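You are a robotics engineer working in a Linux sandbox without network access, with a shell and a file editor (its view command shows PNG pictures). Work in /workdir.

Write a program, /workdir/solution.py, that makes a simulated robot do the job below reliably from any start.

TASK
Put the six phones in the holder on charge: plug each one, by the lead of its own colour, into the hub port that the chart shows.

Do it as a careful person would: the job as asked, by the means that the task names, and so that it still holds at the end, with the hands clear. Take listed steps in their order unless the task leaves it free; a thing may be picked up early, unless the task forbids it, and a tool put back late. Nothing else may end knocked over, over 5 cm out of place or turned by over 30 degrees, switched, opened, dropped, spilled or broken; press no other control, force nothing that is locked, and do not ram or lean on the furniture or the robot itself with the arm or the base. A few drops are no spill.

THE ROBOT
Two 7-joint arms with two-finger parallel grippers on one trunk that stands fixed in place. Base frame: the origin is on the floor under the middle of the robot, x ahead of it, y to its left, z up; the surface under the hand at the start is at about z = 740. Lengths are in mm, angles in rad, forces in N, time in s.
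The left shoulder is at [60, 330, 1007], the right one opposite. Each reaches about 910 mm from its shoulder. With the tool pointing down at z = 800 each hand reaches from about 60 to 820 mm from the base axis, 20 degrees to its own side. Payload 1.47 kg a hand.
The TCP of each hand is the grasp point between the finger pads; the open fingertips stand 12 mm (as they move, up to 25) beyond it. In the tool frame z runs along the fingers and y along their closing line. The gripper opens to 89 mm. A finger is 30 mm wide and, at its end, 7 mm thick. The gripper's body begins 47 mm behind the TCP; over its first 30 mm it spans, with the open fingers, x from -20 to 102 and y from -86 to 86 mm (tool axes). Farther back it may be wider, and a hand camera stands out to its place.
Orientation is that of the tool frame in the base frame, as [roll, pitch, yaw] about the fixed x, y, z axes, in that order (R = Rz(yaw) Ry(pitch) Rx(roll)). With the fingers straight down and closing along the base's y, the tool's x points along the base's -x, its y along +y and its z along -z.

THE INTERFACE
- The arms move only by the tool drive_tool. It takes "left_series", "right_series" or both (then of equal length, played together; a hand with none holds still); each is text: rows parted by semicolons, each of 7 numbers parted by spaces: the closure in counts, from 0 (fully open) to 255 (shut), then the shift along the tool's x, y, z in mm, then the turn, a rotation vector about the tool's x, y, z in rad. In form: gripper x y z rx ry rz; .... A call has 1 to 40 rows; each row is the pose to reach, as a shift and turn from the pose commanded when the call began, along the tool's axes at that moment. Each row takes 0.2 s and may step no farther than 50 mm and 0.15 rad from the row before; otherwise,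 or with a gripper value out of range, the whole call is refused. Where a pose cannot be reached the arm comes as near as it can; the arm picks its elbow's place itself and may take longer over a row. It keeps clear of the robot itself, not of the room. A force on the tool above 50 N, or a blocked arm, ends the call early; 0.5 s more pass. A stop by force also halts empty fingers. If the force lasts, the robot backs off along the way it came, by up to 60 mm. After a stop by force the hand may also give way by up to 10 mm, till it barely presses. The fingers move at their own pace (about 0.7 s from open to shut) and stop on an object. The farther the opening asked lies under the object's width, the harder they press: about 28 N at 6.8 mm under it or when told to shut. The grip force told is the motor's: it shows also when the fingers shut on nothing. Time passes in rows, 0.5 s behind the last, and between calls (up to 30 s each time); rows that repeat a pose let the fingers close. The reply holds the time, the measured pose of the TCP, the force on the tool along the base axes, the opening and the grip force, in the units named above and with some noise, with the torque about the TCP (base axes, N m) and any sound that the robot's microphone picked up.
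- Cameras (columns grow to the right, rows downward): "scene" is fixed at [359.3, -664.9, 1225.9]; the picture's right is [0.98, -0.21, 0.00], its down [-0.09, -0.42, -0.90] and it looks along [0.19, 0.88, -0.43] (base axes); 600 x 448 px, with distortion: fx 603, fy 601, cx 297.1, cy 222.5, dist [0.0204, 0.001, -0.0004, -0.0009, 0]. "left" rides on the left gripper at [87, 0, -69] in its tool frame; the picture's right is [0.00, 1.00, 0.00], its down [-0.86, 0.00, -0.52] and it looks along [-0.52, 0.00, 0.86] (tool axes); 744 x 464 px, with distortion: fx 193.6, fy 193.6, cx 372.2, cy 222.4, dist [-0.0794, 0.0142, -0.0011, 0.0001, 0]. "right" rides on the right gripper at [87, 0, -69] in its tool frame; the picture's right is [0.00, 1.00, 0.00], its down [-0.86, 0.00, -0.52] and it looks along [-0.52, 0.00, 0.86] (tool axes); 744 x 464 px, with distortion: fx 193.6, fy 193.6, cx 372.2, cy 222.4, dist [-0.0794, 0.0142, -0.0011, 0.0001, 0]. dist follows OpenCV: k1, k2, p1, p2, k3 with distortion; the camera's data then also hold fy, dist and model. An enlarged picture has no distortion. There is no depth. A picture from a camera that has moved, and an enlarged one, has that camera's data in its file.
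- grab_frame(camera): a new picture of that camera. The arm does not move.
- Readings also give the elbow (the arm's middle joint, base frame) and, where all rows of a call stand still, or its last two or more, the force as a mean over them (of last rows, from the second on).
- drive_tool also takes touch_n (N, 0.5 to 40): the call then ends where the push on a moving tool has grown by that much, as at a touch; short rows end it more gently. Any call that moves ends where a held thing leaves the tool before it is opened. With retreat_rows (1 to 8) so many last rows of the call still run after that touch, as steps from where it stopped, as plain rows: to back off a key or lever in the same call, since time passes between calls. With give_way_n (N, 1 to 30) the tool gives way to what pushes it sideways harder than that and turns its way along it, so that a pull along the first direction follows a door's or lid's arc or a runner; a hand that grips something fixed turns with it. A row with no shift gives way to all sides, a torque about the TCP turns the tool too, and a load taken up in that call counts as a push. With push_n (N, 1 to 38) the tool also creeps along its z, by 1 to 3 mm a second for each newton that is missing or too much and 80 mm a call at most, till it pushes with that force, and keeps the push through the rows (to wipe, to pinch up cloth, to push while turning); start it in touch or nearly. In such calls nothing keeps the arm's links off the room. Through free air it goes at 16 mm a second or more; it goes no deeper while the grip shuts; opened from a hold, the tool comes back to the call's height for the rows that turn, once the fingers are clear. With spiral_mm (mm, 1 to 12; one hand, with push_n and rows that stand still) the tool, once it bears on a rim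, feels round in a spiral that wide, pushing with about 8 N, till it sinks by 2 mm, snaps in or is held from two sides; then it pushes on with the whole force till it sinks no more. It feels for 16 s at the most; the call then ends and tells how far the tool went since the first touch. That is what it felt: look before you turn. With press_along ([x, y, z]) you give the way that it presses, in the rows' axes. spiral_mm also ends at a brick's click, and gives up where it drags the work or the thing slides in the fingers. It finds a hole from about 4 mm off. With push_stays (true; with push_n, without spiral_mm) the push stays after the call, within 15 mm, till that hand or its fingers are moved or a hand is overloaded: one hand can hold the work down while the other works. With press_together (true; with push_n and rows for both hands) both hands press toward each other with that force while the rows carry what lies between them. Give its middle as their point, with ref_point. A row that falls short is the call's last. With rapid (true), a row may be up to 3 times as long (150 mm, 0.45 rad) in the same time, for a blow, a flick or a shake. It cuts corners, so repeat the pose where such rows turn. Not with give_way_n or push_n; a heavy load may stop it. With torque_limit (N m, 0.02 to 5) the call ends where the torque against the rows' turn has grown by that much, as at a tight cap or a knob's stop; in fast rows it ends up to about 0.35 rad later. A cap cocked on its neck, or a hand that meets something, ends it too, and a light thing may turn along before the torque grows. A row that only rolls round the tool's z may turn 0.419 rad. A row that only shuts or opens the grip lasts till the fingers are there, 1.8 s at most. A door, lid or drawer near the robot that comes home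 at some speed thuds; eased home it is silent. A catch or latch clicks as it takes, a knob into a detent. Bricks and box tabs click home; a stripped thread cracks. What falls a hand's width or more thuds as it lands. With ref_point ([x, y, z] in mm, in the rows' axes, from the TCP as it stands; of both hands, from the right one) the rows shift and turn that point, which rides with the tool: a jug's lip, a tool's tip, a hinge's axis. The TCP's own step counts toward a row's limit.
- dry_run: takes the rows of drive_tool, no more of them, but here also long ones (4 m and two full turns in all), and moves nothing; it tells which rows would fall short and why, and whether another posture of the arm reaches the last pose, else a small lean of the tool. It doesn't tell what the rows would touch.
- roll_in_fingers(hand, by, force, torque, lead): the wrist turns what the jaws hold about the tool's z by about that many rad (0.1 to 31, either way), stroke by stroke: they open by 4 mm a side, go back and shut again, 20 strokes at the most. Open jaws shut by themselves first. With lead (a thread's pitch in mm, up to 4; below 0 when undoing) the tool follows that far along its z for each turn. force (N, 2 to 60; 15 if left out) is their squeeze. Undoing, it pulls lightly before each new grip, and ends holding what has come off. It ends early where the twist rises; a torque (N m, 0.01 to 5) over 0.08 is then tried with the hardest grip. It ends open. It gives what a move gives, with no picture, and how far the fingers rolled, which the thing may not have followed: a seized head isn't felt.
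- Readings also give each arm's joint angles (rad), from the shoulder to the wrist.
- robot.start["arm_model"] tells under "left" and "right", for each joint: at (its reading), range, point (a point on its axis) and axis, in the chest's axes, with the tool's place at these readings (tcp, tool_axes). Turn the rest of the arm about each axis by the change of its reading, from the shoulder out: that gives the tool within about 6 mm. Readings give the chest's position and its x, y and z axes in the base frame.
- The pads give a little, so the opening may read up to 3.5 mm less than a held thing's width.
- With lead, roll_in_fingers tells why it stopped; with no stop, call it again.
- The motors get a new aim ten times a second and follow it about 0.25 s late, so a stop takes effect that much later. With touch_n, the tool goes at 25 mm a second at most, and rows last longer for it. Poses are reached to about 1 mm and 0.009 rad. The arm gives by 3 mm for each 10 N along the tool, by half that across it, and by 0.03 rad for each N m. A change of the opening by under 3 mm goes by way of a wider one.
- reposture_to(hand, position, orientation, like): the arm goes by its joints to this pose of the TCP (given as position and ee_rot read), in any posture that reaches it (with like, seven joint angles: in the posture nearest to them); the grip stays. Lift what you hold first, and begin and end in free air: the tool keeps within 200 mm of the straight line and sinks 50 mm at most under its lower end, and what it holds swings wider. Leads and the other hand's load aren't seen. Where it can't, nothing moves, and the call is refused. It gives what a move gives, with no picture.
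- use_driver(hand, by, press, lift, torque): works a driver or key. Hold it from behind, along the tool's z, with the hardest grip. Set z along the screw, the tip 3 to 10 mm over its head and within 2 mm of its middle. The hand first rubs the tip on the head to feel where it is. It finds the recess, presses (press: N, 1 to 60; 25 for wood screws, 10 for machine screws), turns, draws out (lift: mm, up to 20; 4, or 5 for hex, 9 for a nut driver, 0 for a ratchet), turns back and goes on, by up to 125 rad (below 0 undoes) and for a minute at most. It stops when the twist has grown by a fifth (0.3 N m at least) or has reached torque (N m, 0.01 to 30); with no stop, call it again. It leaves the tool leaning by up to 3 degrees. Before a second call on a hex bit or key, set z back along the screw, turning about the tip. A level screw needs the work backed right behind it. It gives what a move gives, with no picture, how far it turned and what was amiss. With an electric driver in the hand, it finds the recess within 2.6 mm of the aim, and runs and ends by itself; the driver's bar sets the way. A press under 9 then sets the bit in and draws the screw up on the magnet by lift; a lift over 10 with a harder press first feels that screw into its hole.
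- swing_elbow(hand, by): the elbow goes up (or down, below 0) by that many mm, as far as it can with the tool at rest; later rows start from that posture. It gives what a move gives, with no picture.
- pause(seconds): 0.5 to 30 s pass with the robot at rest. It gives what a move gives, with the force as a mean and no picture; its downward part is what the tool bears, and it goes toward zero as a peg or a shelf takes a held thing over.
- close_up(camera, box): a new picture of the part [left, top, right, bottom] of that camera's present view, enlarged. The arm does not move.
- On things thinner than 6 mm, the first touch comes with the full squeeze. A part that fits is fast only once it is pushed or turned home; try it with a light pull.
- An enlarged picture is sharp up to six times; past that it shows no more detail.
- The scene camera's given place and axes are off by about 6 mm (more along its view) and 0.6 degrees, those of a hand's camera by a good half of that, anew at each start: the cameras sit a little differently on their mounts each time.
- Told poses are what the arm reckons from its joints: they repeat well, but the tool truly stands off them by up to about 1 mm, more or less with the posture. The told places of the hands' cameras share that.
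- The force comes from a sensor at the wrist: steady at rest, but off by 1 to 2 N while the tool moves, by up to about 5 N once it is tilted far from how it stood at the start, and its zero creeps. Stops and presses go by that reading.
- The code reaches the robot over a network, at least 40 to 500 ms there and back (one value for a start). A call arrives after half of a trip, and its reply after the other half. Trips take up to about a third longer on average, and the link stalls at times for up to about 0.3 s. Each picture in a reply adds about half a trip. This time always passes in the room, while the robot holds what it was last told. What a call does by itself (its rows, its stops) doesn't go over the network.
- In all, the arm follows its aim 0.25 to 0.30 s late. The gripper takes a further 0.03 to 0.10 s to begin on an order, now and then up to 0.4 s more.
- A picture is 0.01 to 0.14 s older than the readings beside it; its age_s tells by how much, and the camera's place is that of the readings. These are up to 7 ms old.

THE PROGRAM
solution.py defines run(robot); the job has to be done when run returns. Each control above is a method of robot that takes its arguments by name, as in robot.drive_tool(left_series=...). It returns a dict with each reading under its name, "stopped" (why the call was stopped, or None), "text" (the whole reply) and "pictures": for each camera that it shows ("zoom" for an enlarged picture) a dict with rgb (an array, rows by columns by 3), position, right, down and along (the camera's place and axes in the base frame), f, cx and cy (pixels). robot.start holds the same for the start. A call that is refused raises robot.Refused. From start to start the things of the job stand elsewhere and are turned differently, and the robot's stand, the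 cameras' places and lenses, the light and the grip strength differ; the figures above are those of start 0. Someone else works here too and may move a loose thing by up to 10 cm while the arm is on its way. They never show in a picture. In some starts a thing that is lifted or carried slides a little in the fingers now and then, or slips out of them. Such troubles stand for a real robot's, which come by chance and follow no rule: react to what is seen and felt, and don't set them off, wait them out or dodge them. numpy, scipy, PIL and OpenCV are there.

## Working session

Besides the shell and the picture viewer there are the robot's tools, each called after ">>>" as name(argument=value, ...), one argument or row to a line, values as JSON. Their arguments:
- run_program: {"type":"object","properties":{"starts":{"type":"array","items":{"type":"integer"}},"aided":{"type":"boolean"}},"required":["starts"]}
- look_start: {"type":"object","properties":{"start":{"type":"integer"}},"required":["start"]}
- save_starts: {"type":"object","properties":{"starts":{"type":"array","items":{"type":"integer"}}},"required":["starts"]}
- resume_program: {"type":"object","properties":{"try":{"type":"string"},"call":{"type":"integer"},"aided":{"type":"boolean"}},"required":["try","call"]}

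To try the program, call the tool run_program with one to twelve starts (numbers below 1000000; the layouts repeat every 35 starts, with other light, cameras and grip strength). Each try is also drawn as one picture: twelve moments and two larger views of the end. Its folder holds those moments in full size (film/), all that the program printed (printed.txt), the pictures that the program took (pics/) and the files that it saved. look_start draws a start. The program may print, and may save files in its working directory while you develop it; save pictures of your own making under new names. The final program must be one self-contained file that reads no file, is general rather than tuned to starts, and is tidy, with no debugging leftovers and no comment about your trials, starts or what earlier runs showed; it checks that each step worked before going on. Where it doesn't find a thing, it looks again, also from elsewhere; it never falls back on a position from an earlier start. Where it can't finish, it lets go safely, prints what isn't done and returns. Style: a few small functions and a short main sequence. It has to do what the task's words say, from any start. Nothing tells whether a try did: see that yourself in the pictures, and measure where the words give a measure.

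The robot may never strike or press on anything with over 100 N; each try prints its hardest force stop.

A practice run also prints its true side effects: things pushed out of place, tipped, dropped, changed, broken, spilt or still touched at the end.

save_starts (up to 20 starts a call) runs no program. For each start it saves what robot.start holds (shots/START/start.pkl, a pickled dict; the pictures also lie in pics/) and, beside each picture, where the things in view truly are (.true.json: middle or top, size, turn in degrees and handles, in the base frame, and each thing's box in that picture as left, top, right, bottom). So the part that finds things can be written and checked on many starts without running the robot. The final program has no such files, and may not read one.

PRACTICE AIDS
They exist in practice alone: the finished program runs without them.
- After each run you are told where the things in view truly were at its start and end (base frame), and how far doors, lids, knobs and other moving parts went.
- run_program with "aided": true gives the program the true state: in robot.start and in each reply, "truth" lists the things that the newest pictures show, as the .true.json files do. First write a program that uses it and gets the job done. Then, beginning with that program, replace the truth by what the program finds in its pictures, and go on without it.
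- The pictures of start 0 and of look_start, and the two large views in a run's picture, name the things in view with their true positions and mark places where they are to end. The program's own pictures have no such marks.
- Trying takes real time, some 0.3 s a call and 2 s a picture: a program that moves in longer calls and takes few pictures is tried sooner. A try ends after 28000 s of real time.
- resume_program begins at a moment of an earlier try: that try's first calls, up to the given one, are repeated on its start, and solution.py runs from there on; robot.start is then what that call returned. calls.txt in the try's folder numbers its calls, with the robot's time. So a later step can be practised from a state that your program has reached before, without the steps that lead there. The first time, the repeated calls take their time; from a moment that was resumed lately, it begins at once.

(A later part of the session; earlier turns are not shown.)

>>> run_program(
  starts=[3,1,9,7,26,0,14,12],
  aided=true,
)

```text
start 3: the program ran to its end; ended at 549 s after 310 calls; force stops 0; side effects: none; picture: runs/020_start3/film.png
truly, at the start (base frame, mm): red charging lead middle [395.0, 296.0, 741.0]; red wide plug middle [503.0, 350.0, 744.0], turned -72.0 degrees; red small plug middle [513.0, 315.0, 744.0], turned -72.0 degrees; blue charging lead middle [515.0, 269.0, 742.0]; blue wide plug middle [637.0, 283.0, 744.0], turned -103.0 degrees; blue small plug middle [632.0, 247.0, 745.0], turned -103.0 degrees; green charging lead middle [438.0, 157.0, 742.0]; green wide plug middle [546.0, 210.0, 744.0], turned -73.0 degrees; green small plug middle [557.0, 175.0, 744.0], turned -73.0 degrees; yellow charging lead middle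 [560.0, -117.0, 742.0]; yellow wide plug middle [629.0, -26.0, 744.0], turned -92.0 degrees; yellow small plug middle [628.0, -62.0, 744.0], turned -92.0 degrees; white charging lead middle [481.0, -218.0, 742.0]; white wide plug middle [597.0, -189.0, 744.0], turned -85.0 degrees; white small plug middle [604.0, -225.0, 745.0], turned -85.0 degrees; purple charging lead middle [609.0, -246.0, 742.0]
truly, at the end (base frame, mm): red charging lead middle [396.0, 295.0, 741.0]; red wide plug middle [502.0, 349.0, 744.0], turned -66.0 degrees; red small plug middle [513.0, 315.0, 744.0], turned -71.0 degrees; blue charging lead middle [516.0, 265.0, 742.0]; blue wide plug middle [637.0, 283.0, 744.0], turned -103.0 degrees; blue small plug middle [632.0, 247.0, 745.0], turned -102.0 degrees; green charging lead middle [654.0, -16.0, 894.0]; green wide plug middle [544.0, 13.0, 788.0], turned 89.0 degrees; green small plug middle [705.0, 67.0, 888.0], turned 90.0 degrees; yellow charging lead middle [644.0, -12.0, 844.0]; yellow wide plug middle [544.0, 48.0, 788.0], turned -90.0 degrees; yellow small plug middle [705.0, -7.0, 888.0], turned -90.0 degrees; white charging lead middle [412.0, -136.0, 744.0]; white wide plug middle [434.0, -255.0, 744.0], turned 17.0 degrees; white small plug middle [478.0, -241.0, 745.0], turned 22.0 degrees; purple charging lead middle [609.0, -246.0, 742.0]
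Not done: the white lead's plug for the hub; it came out again.
Not done: the white lead's plug for the phone; it came out again.
Not done: the blue lead's plug for the hub; it came out again.
Not done: the blue lead's plug for the phone; it came out again.
Not done: the purple lead's plug for the hub; it came out again.
Not done: the purple lead's plug for the phone; it came out again.
Not done: the red lead's plug for the hub; it came out again.
Not done: the red lead's plug for the phone; it came out again.

start 1: the program ran to its end; ended at 395 s after 229 calls; force stops 0; side effects: none; picture: runs/020_start1/film.png
truly, at the start (base frame, mm): red charging lead middle [527.0, 315.0, 743.0]; red wide plug middle [632.0, 368.0, 744.0], turned -76.0 degrees; red small plug middle [647.0, 334.0, 744.0], turned -73.0 degrees; blue charging lead middle [474.0, 293.0, 744.0]; blue wide plug middle [598.0, 276.0, 745.0], turned -104.0 degrees; blue small plug middle [583.0, 246.0, 745.0], turned -99.0 degrees; green charging lead middle [426.0, 204.0, 742.0]; green wide plug middle [546.0, 204.0, 744.0], turned -99.0 degrees; green small plug middle [540.0, 168.0, 744.0], turned -99.0 degrees; yellow charging lead middle [526.0, -114.0, 742.0]; yellow wide plug middle [632.0, -56.0, 744.0], turned -82.0 degrees; yellow small plug middle [637.0, -92.0, 744.0], turned -82.0 degrees; white charging lead middle [526.0, -236.0, 742.0]; white wide plug middle [641.0, -203.0, 744.0], turned -82.0 degrees; white small plug middle [649.0, -238.0, 745.0], turned -82.0 degrees; purple charging lead middle [644.0, -218.0, 744.0]
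truly, at the end (base frame, mm): red charging lead middle [526.0, 305.0, 743.0]; red wide plug middle [625.0, 366.0, 744.0], turned -71.0 degrees; red small plug middle [646.0, 333.0, 744.0], turned -72.0 degrees; blue charging lead middle [475.0, 279.0, 744.0]; blue wide plug middle [599.0, 275.0, 745.0], turned -99.0 degrees; blue small plug middle [589.0, 244.0, 745.0], turned -94.0 degrees; green charging lead middle [624.0, 69.0, 873.0]; green wide plug middle [544.0, 13.0, 788.0], turned -91.0 degrees; green small plug middle [705.0, 67.0, 888.0], turned -90.0 degrees; yellow charging lead middle [650.0, 18.0, 856.0]; yellow wide plug middle [544.0, 47.0, 788.0], turned 91.0 degrees; yellow small plug middle [704.0, -7.0, 888.0], turned 92.0 degrees; white charging lead middle [526.0, -236.0, 742.0]; white wide plug middle [641.0, -203.0, 744.0], turned -82.0 degrees; white small plug middle [649.0, -238.0, 745.0], turned -82.0 degrees; purple charging lead middle [644.0, -218.0, 744.0]
Not done: the white lead's plug for the hub; it came out again.
Not done: the white lead's plug for the phone; it came out again.
Not done: the blue lead's plug for the hub; it came out again.
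Not done: the blue lead's plug for the phone; it came out again.
Not done: the purple lead's plug for the hub; it came out again.
Not done: the purple lead's plug for the phone; it came out again.
Not done: the red lead's plug for the hub; it came out again.
Not done: the red lead's plug for the phone; it came out again.

start 9: the program ran to its end; ended at 926 s after 551 calls; force stops 0; side effects: none; picture: runs/020_start9/film.png
truly, at the start (base frame, mm): red charging lead middle [435.0, 443.0, 741.0]; red wide plug middle [550.0, 410.0, 745.0], turned -115.0 degrees; red small plug middle [535.0, 377.0, 744.0], turned -115.0 degrees; blue charging lead middle [433.0, 316.0, 742.0]; blue wide plug middle [553.0, 320.0, 744.0], turned -97.0 degrees; blue small plug middle [552.0, 284.0, 745.0], turned -97.0 degrees; green charging lead middle [424.0, 250.0, 742.0]; green wide plug middle [544.0, 246.0, 744.0], turned -101.0 degrees; green small plug middle [537.0, 211.0, 744.0], turned -101.0 degrees; yellow charging lead middle [330.0, -69.0, 740.0]; yellow wide plug middle [449.0, -58.0, 744.0], turned -93.0 degrees; yellow small plug middle [447.0, -94.0, 744.0], turned -93.0 degrees; white charging lead middle [460.0, -118.0, 742.0]; white wide plug middle [575.0, -76.0, 744.0], turned -94.0 degrees; white small plug middle [576.0, -112.0, 745.0], turned -94.0 degrees; purple charging lead middle [499.0, -211.0, 742.0]
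truly, at the end (base frame, mm): red charging lead middle [435.0, 443.0, 741.0]; red wide plug middle [550.0, 410.0, 745.0], turned -115.0 degrees; red small plug middle [535.0, 377.0, 744.0], turned -115.0 degrees; blue charging lead middle [435.0, 273.0, 742.0]; blue wide plug middle [550.0, 318.0, 744.0], turned -78.0 degrees; blue small plug middle [554.0, 283.0, 745.0], turned -78.0 degrees; green charging lead middle [345.0, -150.0, 744.0]; green wide plug middle [401.0, -215.0, 749.0], turned 177.0 degrees; green small plug middle [450.0, -105.0, 746.0], turned -37.0 degrees; yellow charging lead middle [602.0, 52.0, 845.0]; yellow wide plug middle [494.0, 97.0, 788.0], turned 90.0 degrees; yellow small plug middle [654.0, 43.0, 888.0], turned 90.0 degrees; white charging lead middle [457.0, -101.0, 742.0]; white wide plug middle [576.0, -75.0, 744.0], turned -98.0 degrees; white small plug middle [575.0, -112.0, 745.0], turned -98.0 degrees; purple charging lead middle [499.0, -211.0, 742.0]
Not done: the green lead's plug for the hub; it lies out of sight or out of reach.
Not done: the green lead's plug for the phone; it lies out of sight or out of reach.
Not done: the white lead's plug for the hub; it came out again.
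Not done: the white lead's plug for the phone; it came out again.
Not done: the blue lead's plug for the hub; it came out again.
Not done: the blue lead's plug for the phone; it came out again.
Not done: the purple lead's plug for the hub; it came out again.
Not done: the purple lead's plug for the phone; it came out again.
Not done: the red lead's plug for the hub; it came out again.
Not done: the red lead's plug for the phone; it came out again.

start 7: the program ran to its end; ended at 1589 s after 1017 calls; force stops 0; side effects: none; picture: runs/020_start7/film.png
truly, at the start (base frame, mm): red charging lead middle [534.0, 409.0, 741.0]; red wide plug middle [644.0, 363.0, 744.0], turned -122.0 degrees; red small plug middle [625.0, 332.0, 744.0], turned -122.0 degrees; blue charging lead middle [493.0, 296.0, 742.0]; blue wide plug middle [612.0, 276.0, 744.0], turned -108.0 degrees; blue small plug middle [604.0, 241.0, 745.0], turned -108.0 degrees; green charging lead middle [516.0, 172.0, 742.0]; green wide plug middle [614.0, 152.0, 744.0], turned -78.0 degrees; green small plug middle [621.0, 117.0, 744.0], turned -78.0 degrees; yellow charging lead middle [578.0, -79.0, 743.0]; yellow wide plug middle [637.0, 23.0, 744.0], turned -72.0 degrees; yellow small plug middle [648.0, -11.0, 744.0], turned -72.0 degrees; white charging lead middle [416.0, -196.0, 742.0]; white wide plug middle [533.0, -169.0, 744.0], turned -86.0 degrees; white small plug middle [540.0, -204.0, 745.0], turned -86.0 degrees; purple charging lead middle [522.0, -290.0, 742.0]
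truly, at the end (base frame, mm): red charging lead middle [534.0, 409.0, 741.0]; red wide plug middle [644.0, 363.0, 744.0], turned -122.0 degrees; red small plug middle [625.0, 332.0, 744.0], turned -122.0 degrees; blue charging lead middle [491.0, 224.0, 742.0]; blue wide plug middle [605.0, 273.0, 744.0], turned -76.0 degrees; blue small plug middle [610.0, 240.0, 745.0], turned -75.0 degrees; green charging lead middle [411.0, -222.0, 745.0]; green wide plug middle [484.0, -154.0, 744.0], turned -25.0 degrees; green small plug middle [508.0, -174.0, 748.0], turned 0.0 degrees; yellow charging lead middle [550.0, -222.0, 745.0]; yellow wide plug middle [507.0, -94.0, 745.0], turned -111.0 degrees; yellow small plug middle [439.0, -271.0, 745.0], turned -38.0 degrees; white charging lead middle [657.0, -101.0, 842.0]; white wide plug middle [544.0, -55.0, 788.0], turned 90.0 degrees; white small plug middle [705.0, -81.0, 869.0], turned -2.0 degrees; purple charging lead middle [522.0, -289.0, 742.0]
Not done: the yellow lead's plug for the hub; its plug hangs out of reach.
Not done: the yellow lead's plug for the phone; its plug hangs out of reach.
Not done: the green lead's plug for the hub; it lies out of sight or out of reach.
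Not done: the green lead's plug for the phone; it lies out of sight or out of reach.
Not done: the blue lead's plug for the hub; it came out again.
Not done: the blue lead's plug for the phone; it came out again.
Not done: the purple lead's plug for the hub; it came out again.
Not done: the purple lead's plug for the phone; it came out again.
Not done: the red lead's plug for the hub; it came out again.
Not done: the red lead's plug for the phone; it came out again.

start 26: the program ran to its end; ended at 2178 s after 1533 calls; force stops 0; side effects: none; picture: runs/020_start26/film.png
truly, at the start (base frame, mm): red charging lead middle [473.0, 481.0, 741.0]; red wide plug middle [590.0, 452.0, 744.0], turned -112.0 degrees; red small plug middle [576.0, 419.0, 744.0], turned -112.0 degrees; blue charging lead middle [362.0, 387.0, 742.0]; blue wide plug middle [482.0, 376.0, 744.0], turned -104.0 degrees; blue small plug middle [477.0, 340.0, 745.0], turned -104.0 degrees; green charging lead middle [449.0, 266.0, 742.0]; green wide plug middle [569.0, 276.0, 744.0], turned -94.0 degrees; green small plug middle [566.0, 240.0, 744.0], turned -94.0 degrees; yellow charging lead middle [508.0, 1.0, 743.0]; yellow wide plug middle [601.0, 73.0, 744.0], turned -96.0 degrees; yellow small plug middle [597.0, 37.0, 744.0], turned -96.0 degrees; white charging lead middle [412.0, -78.0, 742.0]; white wide plug middle [529.0, -71.0, 744.0], turned -94.0 degrees; white small plug middle [534.0, -106.0, 745.0], turned -98.0 degrees; purple charging lead middle [413.0, -108.0, 744.0]
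truly, at the end (base frame, mm): red charging lead middle [473.0, 481.0, 741.0]; red wide plug middle [590.0, 452.0, 744.0], turned -112.0 degrees; red small plug middle [576.0, 419.0, 744.0], turned -112.0 degrees; blue charging lead middle [582.0, 168.0, 902.0]; blue wide plug middle [494.0, 215.0, 788.0], turned 89.0 degrees; blue small plug middle [655.0, 241.0, 869.0], turned 85.0 degrees; green charging lead middle [623.0, 103.0, 861.0]; green wide plug middle [494.0, 113.0, 788.0], turned 89.0 degrees; green small plug middle [655.0, 167.0, 888.0], turned 90.0 degrees; yellow charging lead middle [609.0, 124.0, 874.0]; yellow wide plug middle [494.0, 147.0, 788.0], turned -90.0 degrees; yellow small plug middle [655.0, 93.0, 888.0], turned 89.0 degrees; white charging lead middle [566.0, 0.0, 850.0]; white wide plug middle [494.0, 45.0, 788.0], turned -91.0 degrees; white small plug middle [655.0, 19.0, 869.0], turned -172.0 degrees; purple charging lead middle [408.0, -122.0, 742.0]
Not done: the purple lead's plug for the hub; it came out again.
Not done: the purple lead's plug for the phone; it came out again.
Not done: the red lead's plug for the hub; it came out again.
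Not done: the red lead's plug for the phone; it came out again.

start 0: the program ran to its end; ended at 960 s after 639 calls; force stops 0; side effects: none; picture: runs/020_start0/film.png
truly, at the start (base frame, mm): red charging lead middle [612.0, 402.0, 743.0]; red wide plug middle [728.0, 427.0, 744.0], turned -86.0 degrees; red small plug middle [730.0, 391.0, 744.0], turned -86.0 degrees; blue charging lead middle [477.0, 390.0, 742.0]; blue wide plug middle [598.0, 386.0, 744.0], turned -101.0 degrees; blue small plug middle [594.0, 350.0, 745.0], turned -101.0 degrees; green charging lead middle [501.0, 265.0, 742.0]; green wide plug middle [615.0, 301.0, 744.0], turned -81.0 degrees; green small plug middle [621.0, 266.0, 744.0], turned -81.0 degrees; yellow charging lead middle [564.0, -6.0, 742.0]; yellow wide plug middle [643.0, 87.0, 744.0], turned -68.0 degrees; yellow small plug middle [656.0, 54.0, 744.0], turned -68.0 degrees; white charging lead middle [507.0, -99.0, 742.0]; white wide plug middle [627.0, -98.0, 744.0], turned -98.0 degrees; white small plug middle [625.0, -134.0, 745.0], turned -98.0 degrees; purple charging lead middle [579.0, -159.0, 742.0]
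truly, at the end (base frame, mm): red charging lead middle [565.0, 380.0, 742.0]; red wide plug middle [688.0, 428.0, 744.0], turned -79.0 degrees; red small plug middle [672.0, 371.0, 744.0], turned -72.0 degrees; blue charging lead middle [654.0, 183.0, 901.0]; blue wide plug middle [544.0, 215.0, 788.0], turned 90.0 degrees; blue small plug middle [705.0, 241.0, 869.0], turned 140.0 degrees; green charging lead middle [655.0, 86.0, 892.0]; green wide plug middle [544.0, 113.0, 788.0], turned 89.0 degrees; green small plug middle [705.0, 167.0, 888.0], turned 89.0 degrees; yellow charging lead middle [647.0, 128.0, 860.0]; yellow wide plug middle [544.0, 147.0, 788.0], turned 90.0 degrees; yellow small plug middle [705.0, 93.0, 888.0], turned 90.0 degrees; white charging lead middle [664.0, 48.0, 875.0]; white wide plug middle [544.0, 45.0, 788.0], turned 90.0 degrees; white small plug middle [704.0, 19.0, 869.0], turned -154.0 degrees; purple charging lead middle [577.0, -155.0, 742.0]
Not done: the purple lead's plug for the hub; it came out again.
Not done: the purple lead's plug for the phone; it came out again.
Not done: the red lead's plug for the hub; it came out again.
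Not done: the red lead's plug for the phone; it came out again.

start 14: the program ran to its end; ended at 610 s after 395 calls; force stops 0; side effects: none; picture: runs/020_start14/film.png
truly, at the start (base frame, mm): red charging lead middle [419.0, 342.0, 742.0]; red wide plug middle [527.0, 376.0, 744.0], turned -84.0 degrees; red small plug middle [545.0, 341.0, 744.0], turned -84.0 degrees; blue charging lead middle [309.0, 379.0, 743.0]; blue wide plug middle [429.0, 382.0, 744.0], turned -97.0 degrees; blue small plug middle [427.0, 342.0, 745.0], turned -100.0 degrees; green charging lead middle [404.0, 230.0, 743.0]; green wide plug middle [474.0, 182.0, 744.0], turned -78.0 degrees; green small plug middle [481.0, 147.0, 744.0], turned -78.0 degrees; yellow charging lead middle [415.0, -53.0, 743.0]; yellow wide plug middle [477.0, 49.0, 744.0], turned -71.0 degrees; yellow small plug middle [488.0, 15.0, 744.0], turned -71.0 degrees; white charging lead middle [287.0, -187.0, 742.0]; white wide plug middle [396.0, -136.0, 744.0], turned -73.0 degrees; white small plug middle [410.0, -169.0, 745.0], turned -73.0 degrees; purple charging lead middle [439.0, -191.0, 742.0]
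truly, at the end (base frame, mm): red charging lead middle [419.0, 342.0, 742.0]; red wide plug middle [527.0, 376.0, 744.0], turned -84.0 degrees; red small plug middle [544.0, 341.0, 744.0], turned -84.0 degrees; blue charging lead middle [487.0, 118.0, 898.0]; blue wide plug middle [394.0, 165.0, 788.0], turned 89.0 degrees; blue small plug middle [555.0, 191.0, 869.0], turned 88.0 degrees; green charging lead middle [497.0, 118.0, 838.0]; green wide plug middle [394.0, 63.0, 788.0], turned -91.0 degrees; green small plug middle [554.0, 117.0, 888.0], turned 90.0 degrees; yellow charging lead middle [497.0, 94.0, 840.0]; yellow wide plug middle [394.0, 97.0, 788.0], turned 90.0 degrees; yellow small plug middle [554.0, 43.0, 888.0], turned 90.0 degrees; white charging lead middle [476.0, -57.0, 888.0]; white wide plug middle [394.0, -5.0, 788.0], turned 90.0 degrees; white small plug middle [555.0, -31.0, 869.0], turned 134.0 degrees; purple charging lead middle [439.0, -191.0, 742.0]
Not done: the purple lead's plug for the hub; it came out again.
Not done: the purple lead's plug for the phone; it came out again.
Not done: the red lead's plug for the hub; it came out again.
Not done: the red lead's plug for the phone; it came out again.

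start 12: the program ran to its end; ended at 421 s after 283 calls; force stops 0; side effects: none; picture: runs/020_start12/film.png
truly, at the start (base frame, mm): red charging lead middle [429.0, 383.0, 742.0]; red wide plug middle [546.0, 411.0, 744.0], turned -85.0 degrees; red small plug middle [548.0, 375.0, 744.0], turned -85.0 degrees; blue charging lead middle [387.0, 282.0, 742.0]; blue wide plug middle [503.0, 314.0, 744.0], turned -83.0 degrees; blue small plug middle [510.0, 279.0, 745.0], turned -83.0 degrees; green charging lead middle [460.0, 259.0, 745.0]; green wide plug middle [580.0, 255.0, 744.0], turned -105.0 degrees; green small plug middle [570.0, 220.0, 744.0], turned -105.0 degrees; yellow charging lead middle [520.0, 55.0, 773.0]; yellow wide plug middle [604.0, -6.0, 744.0], turned -121.0 degrees; yellow small plug middle [585.0, -37.0, 744.0], turned -121.0 degrees; white charging lead middle [460.0, -115.0, 742.0]; white wide plug middle [578.0, -136.0, 744.0], turned -109.0 degrees; white small plug middle [570.0, -171.0, 745.0], turned -109.0 degrees; purple charging lead middle [337.0, -252.0, 741.0]
truly, at the end (base frame, mm): red charging lead middle [429.0, 380.0, 742.0]; red wide plug middle [546.0, 411.0, 744.0], turned -85.0 degrees; red small plug middle [547.0, 374.0, 744.0], turned -80.0 degrees; blue charging lead middle [388.0, 278.0, 742.0]; blue wide plug middle [506.0, 302.0, 744.0], turned -82.0 degrees; blue small plug middle [510.0, 278.0, 745.0], turned -79.0 degrees; green charging lead middle [617.0, 98.0, 876.0]; green wide plug middle [494.0, 63.0, 788.0], turned 89.0 degrees; green small plug middle [654.0, 117.0, 888.0], turned 91.0 degrees; yellow charging lead middle [592.0, 47.0, 847.0]; yellow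 wide plug middle [494.0, 97.0, 788.0], turned 91.0 degrees; yellow small plug middle [655.0, 43.0, 888.0], turned 87.0 degrees; white charging lead middle [463.0, -105.0, 742.0]; white wide plug middle [578.0, -135.0, 744.0], turned -110.0 degrees; white small plug middle [569.0, -170.0, 745.0], turned -112.0 degrees; purple charging lead middle [337.0, -251.0, 741.0]
Not done: the white lead's plug for the hub; it came out again.
Not done: the white lead's plug for the phone; it came out again.
Not done: the blue lead's plug for the hub; it came out again.
Not done: the blue lead's plug for the phone; it came out again.
Not done: the purple lead's plug for the hub; it came out again.
Not done: the purple lead's plug for the phone; it came out again.
Not done: the red lead's plug for the hub; it came out again.
Not done: the red lead's plug for the phone; it came out again.
```

```bash
cd /workdir; ls; cat sm.py; wc -l src/*; ls runs 2>/dev/null | tail
```

```text
__pycache__
base.py
dv.py
ex.py
geo.py
kin.py
lg.py
mk.sh
mm.py
mont.py
pics
runs
shots
sm.py
solution.py
src
start0
t1.py
t2.py
tmp
"""summary of a run: python3 sm.py 018 [start ...] [-v]"""
import sys,glob,re
run=sys.argv[1]; v='-v' in sys.argv; want=[a for a in sys.argv[2:] if a!='-v']
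for d in sorted(glob.glob(f'/workdir/runs/{run}_start*'),key=lambda d:int(d.split('start')[1].split('_')[0])):
    st=d.split('start')[1]
    if want and st not in want: continue
    try: L=open(d+'/log.txt').read()
    except OSError: print(st,'no log'); continue
    parts=L.split('===== '); out=[]
    flags=lambda p:[k+(f'x{p.count(k)}' if p.count(k)>1 else '') for k in ('NOROUTE','NOTRAVEL','AGAIN','Traceback','HIDDEN','passed its limit','Grip(back=27','Grip(back=50','way=-1') if k in p]+re.findall(r'^HEARD (.*)',p,re.M)+re.findall(r'^SETBACK (.*)',p,re.M)
    if flags(parts[0]): out.append('survey:'+','.join(flags(parts[0])))
    for p in parts[1:]:
        m=re.match(r"(\w+) (\w+) (\d+) ([\d.]+) call (\d+)",p)
        f=flags(p); fa=lambda r:re.findall(r,p,re.M); seats=fa(r'^SEAT.* the (\w+) (-?[\d.]+) (\w*) '); ns=p.count('\nsearch'); nh=p.count('\nhang')
        if v or f or ns>2 or nh>4 or any(s[2]!='snap' for s in seats):
            bits=[f'srch{ns}']*(ns>0)+[f'hang{nh}']*(nh>0)+fa(r'^close \w+ (\w+ \[.*?\] yaw=\S+ dip=\S+ roll=\S+ s=\S+)')+['t='+x for x in fa(r'^touch (\S+)')]+['near '+x for x in fa(r'^near (\S+ \[.*?\] \S+)')]+['w='+x for x in fa(r'^width (\S+)')]+['held '+x for x in fa(r'^held (\S+ moved \[.*?\] \S+)')]+['sock '+x for x in fa(r'^socket (\[.*?\] \S+)')]+[' '.join(s) for s in seats]
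            out.append(re.sub(' +',' ',f"{m[1]} {m[2]}@{m[5]} "+' '.join(bits)+' | '*bool(f)+'; '.join(f)))
    print(f'## {st}: snaps', len(re.findall(r'^  press \d+ .*snap',L,re.M)), 'refusals', L.count('REFUSED'), *re.findall(r'^END.*',L,re.M), *re.findall(r"^Not done: the (\w+) lead's plug for the (\w+)",L,re.M)); [print('   ',o[:260]) for o in out]
   60 src/a_head.py
  244 src/b_arm.py
   74 src/c_view.py
   44 src/d_bench.py
  120 src/d_hub.py
   30 src/dev.py
  199 src/e_plug.py
   27 src/f_lead.py
   96 src/f_survey.py
  131 src/g_pick.py
  139 src/h_hang.py
  198 src/i_seat.py
   34 src/y_main.py
   20 src/z_dev.py
 1416 total
018_start9
019_start26
020_start0
020_start1
020_start12
020_start14
020_start26
020_start3
020_start7
020_start9
```

```bash
cd /workdir; cat src/a_head.py src/b_arm.py src/c_view.py src/d_bench.py
```

```text
import itertools
from collections import namedtuple

import cv2
import numpy as np
from scipy.optimize import least_squares, linear_sum_assignment
from scipy.spatial.transform import Rotation as Rot

X, Y, Z = np.eye(3)
TABLE = 740.0
PAINTS = {"red": (0.62, 0.17, 0.15), "blue": (0.16, 0.28, 0.54), "green": (0.19, 0.47, 0.27),
          "yellow": (0.88, 0.71, 0.13), "purple": (0.52, 0.35, 0.75), "white": (1.0, 1.0, 1.0)}

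# A plug: width, thickness and length of its body, radius of its edges, length of its tip, size of its socket.
Kind = namedtuple("Kind", "name width thick length radius tip socket")
WIDE = Kind("wide", 16.05, 9.0, 28.0, 1.9, 9.0, (6.6, 14.2))
FLAT = Kind("flat", 13.1, 8.0, 26.0, 1.9, 7.0, (5.0, 10.5))
ROUND = Kind("round", 10.15, 10.15, 27.5, 5.07, 12.0, (4.8, 4.8))
CABLE = Kind("cable", 4.0, 4.0, 36.0, 2.0, 0.0, None)
STEPS, ROUNDS = 14, 2  # A lead gets so many steps in a row, and so many such rounds.
BEVEL = 1.8
PORTS = np.outer(85 - 34 * np.arange(6), Y)


class Setback(Exception):
    """A step did not work out."""


def need(outcome, otherwise):
    """The outcome of a step, which has to be a good one."""
    if not outcome:
        raise Setback(otherwise)
    return outcome


def attempt(step, *arguments):
    """Takes a step; returns what went wrong in it, or None."""
    try:
        step(*arguments)
    except Setback as setback:
        note('SETBACK', setback) #DEV
        return str(setback)
    return None


def unit(v):
    return np.asarray(v, float) / np.linalg.norm(v)


def turn(vector):
    return Rot.from_rotvec(vector).as_matrix()


def frame(z, x):
    """The rotation with this z axis whose x axis lies nearest to x."""
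    z = unit(z)
    x = unit(x - z * np.dot(x, z))
    return np.column_stack([x, np.cross(z, x), z])


ARM = np.s_[-6:]  # Of the balls that cover an arm, those behind its hand.


class Chain:
    """Kinematics of one arm."""

    def __init__(self, start, side):
        model = start["arm_model"][side]
        chest, origin = np.array(start["chest axes"]).T, np.array(start["chest position"])
        self.zero, self.range = np.array(model["at"]), np.array(model["range"])
        self.range[3] = 0.75, 3.08  # The elbow is kept from being stretched out or folded up.
        self.points = np.array(model["point"]) @ chest.T + origin
        self.axes = np.array([unit(chest @ a) for a in model["axis"]])
        self.tcp, self.tool = chest @ model["tcp"] + origin, chest @ np.array(model["tool_axes"]).T

    def forward(self, q):
        """The TCP, the tool's axes and each joint's point and axis, for one posture or an array of them."""
        steps = turn(((q - self.zero)[..., None] * self.axes).reshape(-1, 3)).reshape(*q.shape, 3, 3)
        R, t, points, axes = np.broadcast_to(np.eye(3), (*q.shape[:-1], 3, 3)), 0, [], []
        for point, axis, step in zip(self.points, self.axes, np.moveaxis(steps, -3, 0)):
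            points.append(R @ point + t)
            axes.append(R @ axis)
            R = R @ step
            t = points[-1] - R @ point
        return R @ self.tcp + t, R @ self.tool, np.array(points), np.array(axes)

    def inverse(self, p, R, seed, wall):
        """Joints near the seed for a pose, clear of their limits and of the wall, and how far they miss it."""
        q, low, high = seed.copy(), self.range[:, 0] + 0.3, self.range[:, 1] - 0.3
        stay = np.array([1, 1, 4, 1, 1, 1, 1.0])
        for _ in range(60):
            at, tool, points, axes = self.forward(q)
            miss = np.r_[p - at, 300 * Rot.from_matrix(R @ tool.T).as_rotvec()]
            J = np.vstack([np.cross(axes, at - points).T, 300 * axes.T])
            over = np.clip(q, low, high) - q
            elbow = points[3] + 100 * axes[3]
            outward, beyond = np.cross(axes, elbow - points)[:, 1] * (np.arange(7) < 3), elbow[1] + 75 - wall
            H = J.T @ J + np.diag(stay + 400 * (over != 0) + 30) + 0.01 * np.outer(outward, outward) * (beyond > 0)
            step = np.linalg.solve(H, J.T @ miss + stay * (seed - q) + 400 * over - 0.01 * outward * max(beyond, 0))
            q = q + step * min(1, 0.4 / np.abs(step).max())
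            if np.abs(step).max() < 1e-3:
                break
        return q, np.linalg.norm(miss)

    def legal(self, q):
        return (q > self.range[:, 0] + 0.12).all() and (q < self.range[:, 1] - 0.12).all()

    def elbow(self, q):
        return self.forward(q)[2][3]

    def strain(self, q):
        """How awkward a posture is: near a limit, wrist straight, elbow low or far out."""
        elbow = self.elbow(q)
        room = np.minimum(q - self.range[:, 0], self.range[:, 1] - q)
        shortfalls = [*(6 * (0.45 - room)), 8 * (0.4 - abs(q[5])), (1080 - elbow[2]) / 50, (abs(elbow[1]) - 400) / 25]
        return np.sum(np.maximum(shortfalls, 0) ** 2) + 0.2 * q[2] ** 2

    def postures(self, p, R, wall):
        """All distinct postures that reach a pose."""
        wrist = p - 247 * R[:, 2] - self.points[0]
        heading, found = np.arctan2(wrist[1], wrist[0]) * self.axes[0, 2], []
        wrists = (0, 1), (0, -0.7), (1.7, 0.9), (-1.7, 0.9)
        arms = [(swivel, 0.3, *wrist) for swivel in (0, 0.9, -0.9) for wrist in wrists] + [(-1.1, 1, -2.3, 0.6), (1.1, 1, 2.3, 0.6)]
        for swivel, q2, q5, q6 in arms:
            seed = np.array([heading - swivel, q2, swivel, 1.9, q5, q6, 0])
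            _, tool, _, axes = self.forward(seed)
            roll = np.arctan2(np.cross(tool[:, 0], R[:, 0]) @ axes[6], tool[:, 0] @ R[:, 0])
            for seed[6] in [roll] + [roll - 2 * np.pi * np.sign(roll)] * int(abs(roll) > 2.3):
                q, miss = self.inverse(p, R, seed, wall)
                if miss < 2.5 and self.legal(q) and all(np.abs(q - other).max() > 0.4 for other in found):
                    found.append(q)
        return found

    def balls(self, q, opening):
        """Middles and radii of balls that cover the hand, the wrist and the elbow."""
        p, R, points, axes = self.forward(q)
        middles, radii = hand_balls(p, R, opening)
        arm = [points[5] + 45 * axes[5], points[5] - 45 * axes[5], (points[3] + 2 * points[5]) / 3,
               (2 * points[3] + points[5]) / 3, points[3], points[3] + 100 * axes[3]]
        return np.concatenate([middles, np.stack(arm, -2)], -2), np.r_[radii, 45, 45, 55, 55, 55, 55]

    def bulk(self, q, opening):
        """The larger of those balls, and more for the upper arm and its column."""
        middles, radii = self.balls(q, opening)
        shoulder = self.points[1]
        upper = [*np.linspace(shoulder, self.elbow(q), 3, endpoint=False), shoulder - 100 * Z, shoulder - 200 * Z]
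        return np.vstack([middles[-12:], upper]), np.r_[radii[-12:], np.full(len(upper), 50)]

    def effort(self, q0, q1):
        """How much the joints and the tool turn between two postures."""
        tools = Rot.from_matrix(self.forward(np.linspace(q0, q1, 9))[1])
        return 0.05 * np.abs(q1 - q0).sum() + 0.5 * (tools[1:] * tools[:-1].inv()).magnitude().sum()


def between(postures, count):
    """The postures with so many steps from each to the next."""
    return np.vstack([np.linspace(a, b, count, endpoint=False) for a, b in zip(postures, postures[1:])] + [postures[-1]])


def hand_balls(p, R, opening):
    half = opening / 2
    side = [(11, half + 3.5, 20, 4), (-11, half + 3.5, 20, 4), (8, half + 7, 8, 7.5), (-8, half + 7, 8, 7.5),
            (0, half + 6, -16, 14), (0, 0.7 * half + 44, -42, 12), (0, 26, -68, 27), (0, 20, -115, 34)]
    balls = np.array([(x, s * y, z, r) for x, y, z, r in side for s in (1, -1)]
                     + [(-40, 0, -98, 24), (95, 0, -80, 24), (0, 0, -175, 45), (0, 0, -247, 45)])
    return p[..., None, :] + balls[:, :3] @ R.swapaxes(-1, -2), balls[:, 3]


class Hand:
    """One arm with its gripper and camera."""

    def __init__(self, robot, side, bench):
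        self.robot, self.side, self.bench, self.chain = robot, side, bench, Chain(robot.start, side)
        self.sign, self.closure, self.other = 1 if side == "left" else -1, 0, None
        self.held, self.firm = None, False  # The plug in the tool's frame, and whether it can be plugged in like that.
        self.mount, self.white = np.zeros(6), np.full(3, 210.0)
        self.read(robot.start)
        self.lens = robot.start["pictures"][side]
        eye, axes = View(self.lens, self).told
        self.camera = self.R.T @ (eye - self.p), self.R.T @ axes

    def read(self, reply):
        get = lambda name: np.array(reply[f"{self.side}_{name}"], float)
        self.p, self.R = get("position"), Rot.from_euler("xyz", get("ee_rot")).as_matrix()
        self.q, self.force, self.width = get("joint angles"), get("force"), float(get("width"))
        self.stopped = reply["stopped"]
        self.reply = reply #DEV

    def hear(self, reply):
        """Takes in the readings after a move, which must not have lost a plug or run into something."""
        self.bench.sounds += str(reply.get("heard"))
        lost = []
        for hand in (self, self.other):
            hand.read(reply)
            if hand.held and hand.width < 1.2:
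                hand.held = lost.append(hand)
        need(not lost, "a plug slipped out of the fingers")
        need("limit" not in (self.stopped or ""), "the hand ran into something")

    def move(self, p=None, R=None, opening=None, step=35.0, rest=0, **options):
        """A straight move of the TCP, after which `rest` rows stand still."""
        if opening is not None:
            self.closure = int(np.clip(round(255 * (1 - opening / 88.7)), 0, 255))
        shift = np.zeros(3) if p is None else self.R.T @ (p - self.p)
        spin = np.zeros(3) if R is None else Rot.from_matrix(self.R.T @ R).as_rotvec()
        count = int(min(40 - rest, max(np.linalg.norm(shift) / step, np.linalg.norm(spin) / 0.14) + 1))
        shares = [*np.linspace(0, 1, count + 1)[1:], *[1] * rest]
        rows = [f"{self.closure} " + " ".join(f"{v:.4f}" for v in s * np.r_[shift, spin]) for s in shares]
        self.hear(self.robot.drive_tool(**{f"{self.side}_series": "; ".join(rows)}, **options))
        log('move', self, p, R, options) #DEV

    def room(self, q):
        """How far each part of the arm stays from solid things and the other arm, and from the finished leads."""
        middles, radii = self.chain.balls(q, self.width)
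        others, sizes = self.other.chain.bulk(self.other.q, self.other.width)
        apart = (np.linalg.norm(middles[..., None, :] - others, axis=-1) - sizes - 55).min(-1)
        boxes = np.array([*self.bench.boxes, block(self.chain.points[1], [-60, -60], [60, 60, 0])])
        solid = np.min([distance(middles, boxes), middles[..., 2] - TABLE, apart], axis=0)
        return np.array([solid, distance(middles, self.bench.arches)]) - radii

    def reaches(self, p, R, q, margin, parts=slice(None)):
        """Whether the arm gets from a posture to a pose nearby, and keeps so far from solid things there."""
        q, miss = self.chain.inverse(p, R, q, self.bench.wall)
        return miss < 3 and self.chain.legal(q) and self.room(q)[0, parts].min() > margin

    def route(self, goal, arch):
        """Postures on a clear way to a goal posture, on which the TCP arches up by about so much; or None."""
        shares, chain = np.linspace(0, 1, 7)[:, None], self.chain
        line = self.q + shares * (goal - self.q)
        start, finish = chain.forward(line[[0, -1]])[0]
        wanted = start + shares * (finish - start) + 4 * arch * shares * (1 - shares) * Z
        least = np.minimum(self.room(line[[0, -1]]).min(1, keepdims=True), 22) - 8
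        bent = lambda v: line + np.pad(v.reshape(-1, 7), ((1, 1), (0, 0)))

        def costs(v):
            q = bent(v)
            tight = np.maximum(least + 6 - self.room(between(q, 3)), 0)
            beyond = q - np.clip(q, chain.range[:, 0] + 0.12, chain.range[:, 1] - 0.12)
            terms = np.diff(q, axis=0), (chain.forward(q)[0] - wanted) / 200, tight / 10, 10 * beyond
            return np.concatenate([term.ravel() for term in terms])

        def direct(q):
            stray = np.linalg.norm(chain.forward(np.linspace(q[0], q[-1], len(q)))[0] - chain.forward(q)[0], axis=1)
            return stray.max() < 35 and (self.room(np.linspace(q[0], q[-1], 6 * len(q))) > least).all()

        easy = direct(line) and np.linalg.norm(chain.forward(line)[0] - wanted, axis=1).max() < 45
        q = line if easy else bent(least_squares(costs, np.zeros(35), max_nfev=12, ftol=0.01).x)
        route = []
        while len(q) > 1:
            stop = next((i for i in range(len(q) - 1, 0, -1) if direct(q[:i + 1])), None)
            if stop is None:
                return None
            route.append(q[stop])
            q = q[stop:]
        return route

    def reposture(self, q, pose=None, splits=3):
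        """One move by the joints, in parts if it is refused as a whole; tells whether it got there."""
        p, R = pose or self.chain.forward(q)[:2]
        try:
            self.hear(self.robot.reposture_to(hand=self.side, position=p.tolist(), like=q.tolist(),
                                              orientation=Rot.from_matrix(R).as_euler("xyz").tolist()))
            log('repo', self, p, R, np.round(q - self.q, 2)) #DEV
        except self.robot.Refused:
            note('REFUSED', splits, self.side, self.q, q, self.other.q) #DEV
            if splits:
                return self.reposture((self.q + q) / 2, None, splits - 1) and self.reposture(q, pose, splits - 1)
            self.move(p, R)
        return not self.stopped and np.linalg.norm(self.p - p) < 15

    def travel(self, p, R, goals=None):
        """A move through free air to a pose; tells whether it got there."""
        goals = self.chain.postures(p, R, self.bench.wall) if goals is None else goals
        goals = [q for q in goals if self.room(q)[0].min() > 3]
        for goal in sorted(goals, key=lambda q: self.chain.strain(q) + self.chain.effort(self.q, q))[:3]:
            route = self.route(goal, 0) or self.route(goal, 150)
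            if not route: note('NOROUTE', self.side, self.q, goal) #DEV
            if route and all(self.reposture(q) for q in route[:-1]) and self.reposture(goal, (p, R)):
                return True
        note('NOTRAVEL', self.side, p, R.ravel(), len(goals)) #DEV
        return False

    def shift(self, p, R):
        """A short move through free air that keeps the arm's posture; tells whether it got there."""
        return self.reaches(p, R, self.q, 3) and self.travel(p, R, [self.chain.inverse(p, R, self.q, self.bench.wall)[0]])

    def aim(self, eye, target, up=X):
        """Carries the camera to a place from which it looks at a target."""
        R = frame(target - eye, np.cross(target - eye, up)) @ self.camera[1].T
        return self.travel(eye - R @ self.camera[0], R)

    def look(self, points, margin=6):
        """An enlarged picture that holds the given points."""
        whole = View(self.lens, self)
        whole.told = self.p + self.R @ self.camera[0], self.R @ self.camera[1]
        pixels, size = whole.place(self.mount).project(points), np.array(whole.rgb.shape[1::-1], float)
        half = size * np.clip(np.max((np.ptp(pixels, axis=0) / 2 + margin) / size), 1 / 12, 0.4)
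        middle = np.clip((pixels.min(0) + pixels.max(0)) / 2, half, size - half)
        box = [int(round(v)) for v in (*(middle - half), *(middle + half))]
        reply = self.robot.close_up(camera=self.side, box=box)
        self.reply = {**self.reply, 'truth': reply.get('truth')} #DEV
        return View(reply["pictures"]["zoom"], self)


class View:
    """A picture of a hand's camera, placed with the correction of that camera's mount."""

    def __init__(self, picture, hand):
        self.rgb, self.white, self.paints = np.asarray(picture["rgb"]), hand.white, {}
        self.focal = np.array([picture["f"], picture.get("fy", picture["f"])])
        self.centre = np.array([picture["cx"], picture["cy"]])
        self.dist = np.array(picture.get("dist", np.zeros(5)), float)
        self.told = np.array(picture["position"]), np.column_stack([picture[k] for k in ("right", "down", "along")])
        self.place(hand.mount)
        self.tool, self.mount, self.truths = (hand.p.copy(), hand.R.copy()), hand.mount.copy(), hand.reply.get('truth') #DEV

    def place(self, mount):
        self.eye, self.axes = self.told[0] + self.told[1] @ mount[:3], self.told[1] @ turn(mount[3:])
        return self

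    def project(self, points):
        local = (np.asarray(points, float) - self.eye) @ self.axes
        xy = local[..., :2] / np.maximum(local[..., 2:], 1)
        r2 = np.minimum((xy ** 2).sum(-1, keepdims=True), 9)
        k1, k2, p1, p2, _ = self.dist
        xy = xy * (1 + k1 * r2 + k2 * r2 ** 2 + 2 * (xy @ [p2, p1])[..., None]) + r2 * [p2, p1]
        return xy * self.focal + self.centre

    def ray(self, point):
        return unit(point - self.eye)

    def shows(self, points):
        pixels = self.project(points)
        return ((pixels > 0) & (pixels < self.rgb.shape[1::-1])).all(-1)

    def sample(self, points, image):
        return pick(image, self.project(points))

    def paint(self, colour):
        """For each pixel about 1 where it shows that colour, and about 0 elsewhere."""
        if colour not in self.paints:
            rgb = cv2.GaussianBlur(self.rgb.astype(np.float32), (0, 0), 0.7) / self.white
            light = rgb.mean(-1)
            tint = (rgb - light[..., None]) / (light[..., None] + 0.04)
            if colour == "white":
                amount = light * (2.9 - 5.4 * np.linalg.norm(tint, axis=-1)) - 0.5
            else:
                hue = np.array(PAINTS[colour]) / np.mean(PAINTS[colour]) - 1
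                along, across = tint @ unit(hue), tint @ unit(np.cross(hue, np.ones(3)))
                amount = (along - 1.3 * abs(across)) / np.linalg.norm(hue) * 1.4
            self.paints[colour] = np.clip(amount, 0, 1).astype(np.float32)
        return self.paints[colour]


def pick(image, pixels):
    flat = pixels.reshape(-1, pixels.shape[-2], 2).astype(np.float32)
    values = cv2.remap(image, flat, None, cv2.INTER_LINEAR, borderMode=cv2.BORDER_REPLICATE)
    return values.reshape(pixels.shape[:-1] + image.shape[2:])


def sheet(middle, half_height, half_width, step, up=X, left=Y):
    """A grid of points in a plane, laid out like a picture of it."""
    rows = step * np.arange(round(half_height / step), -round(half_height / step) - 1, -1)[:, None, None]
    columns = step * np.arange(round(half_width / step), -round(half_width / step) - 1, -1)[None, :, None]
    return middle + rows * up + columns * left


def best_match(image, pattern, grid):
    """The grid point on which a pattern fits the image best, and how well."""
    _, score, _, (column, row) = cv2.minMaxLoc(cv2.matchTemplate(image, pattern, cv2.TM_CCOEFF_NORMED))
    return grid[row + pattern.shape[0] // 2, column + pattern.shape[1] // 2], score


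def around(middle, *half):
    """The corners of a box."""
    return middle + np.array(list(itertools.product(*[(-h, h) for h in half])))


def distance(points, boxes):
    """How far points lie from the nearest of some boxes; below zero within one."""
    out = np.maximum(boxes[:, 0] - points[..., None, :], points[..., None, :] - boxes[:, 1])
    return (np.linalg.norm(np.maximum(out, 0), axis=-1) + np.minimum(out.max(-1), 0)).min(-1)


def block(top, low, high):
    """A box that stands on the floor, with its sides and top given from a point."""
    return [[*(top[:2] + low), 0], top + high]


class Bench:
    """What stands on the table, as boxes: the solid things, and the arches of the finished leads."""

    def __init__(self):
        self.hub, self.heading, self.wall, self.leads, self.sounds = None, 0.0, 450.0, [], ""
        self.boxes = self.arches = np.full((1, 2, 3), -1e4)

    def update(self):
        hub, tops = self.hub, np.array([lead.phone.at for lead in self.leads]).reshape(-1, 3)
        self.wall = hub[1] + 435
        boxes = [block(hub, [-41, -107], [31, 107, 0]), block(hub, [130, -229], [192, 229, 16]),
                 block(hub, [275, -330], [900, 900, 900]), block(hub, [-900, 435], [900, 900, 900]),
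                 block(hub, [-170, -900], [900, -385, -5])]
        boxes += [block(top, [-8, -38], [8, 38, 0]) for top in tops]
        for way in (1, -1):
            if ((tops[:, 1] - hub[1]) * way > 0).sum() < len(PAINTS) / 2:
                boxes.append(block(hub + 112 * way * Y, [150, -112], [172, 112, 102]))
        for end in (end for lead in self.leads for end in lead.ends if end.done):
            boxes += [block(end.at, [-5, -8], [5, 8, 36]), block(end.at, [-2, -2], [2, 2, 75])]
        arches = [block(at, [-35, -40], [35, 40, 85]) for lead in self.leads if lead.done
                  for at in np.linspace(lead.port.at, lead.phone.at, 3)]
        self.boxes, self.arches = np.array(boxes), np.array(arches or boxes[:1])

    def landing(self, eye, point, height):
        """Where a thing of that height would lie if it shows in line with a point; None if it would hang."""
        levels = np.arange(TABLE + 70, TABLE - 0.5, -1.0)
        line = eye + (point - eye) * ((levels + height - eye[2]) / (point[2] - eye[2]))[:, None]
        inside = np.r_[distance(line - height * Z, self.boxes) < 0, True]
        at = line[max(inside.argmax() - 1, 0)]
        resting = at[2] < TABLE + 1 + height or distance(at - (height + 2) * Z, self.boxes) < -0.5
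        return at if resting and distance(np.linspace(at + 3 * Z, eye, 80), self.boxes).min() > 0 else None
```

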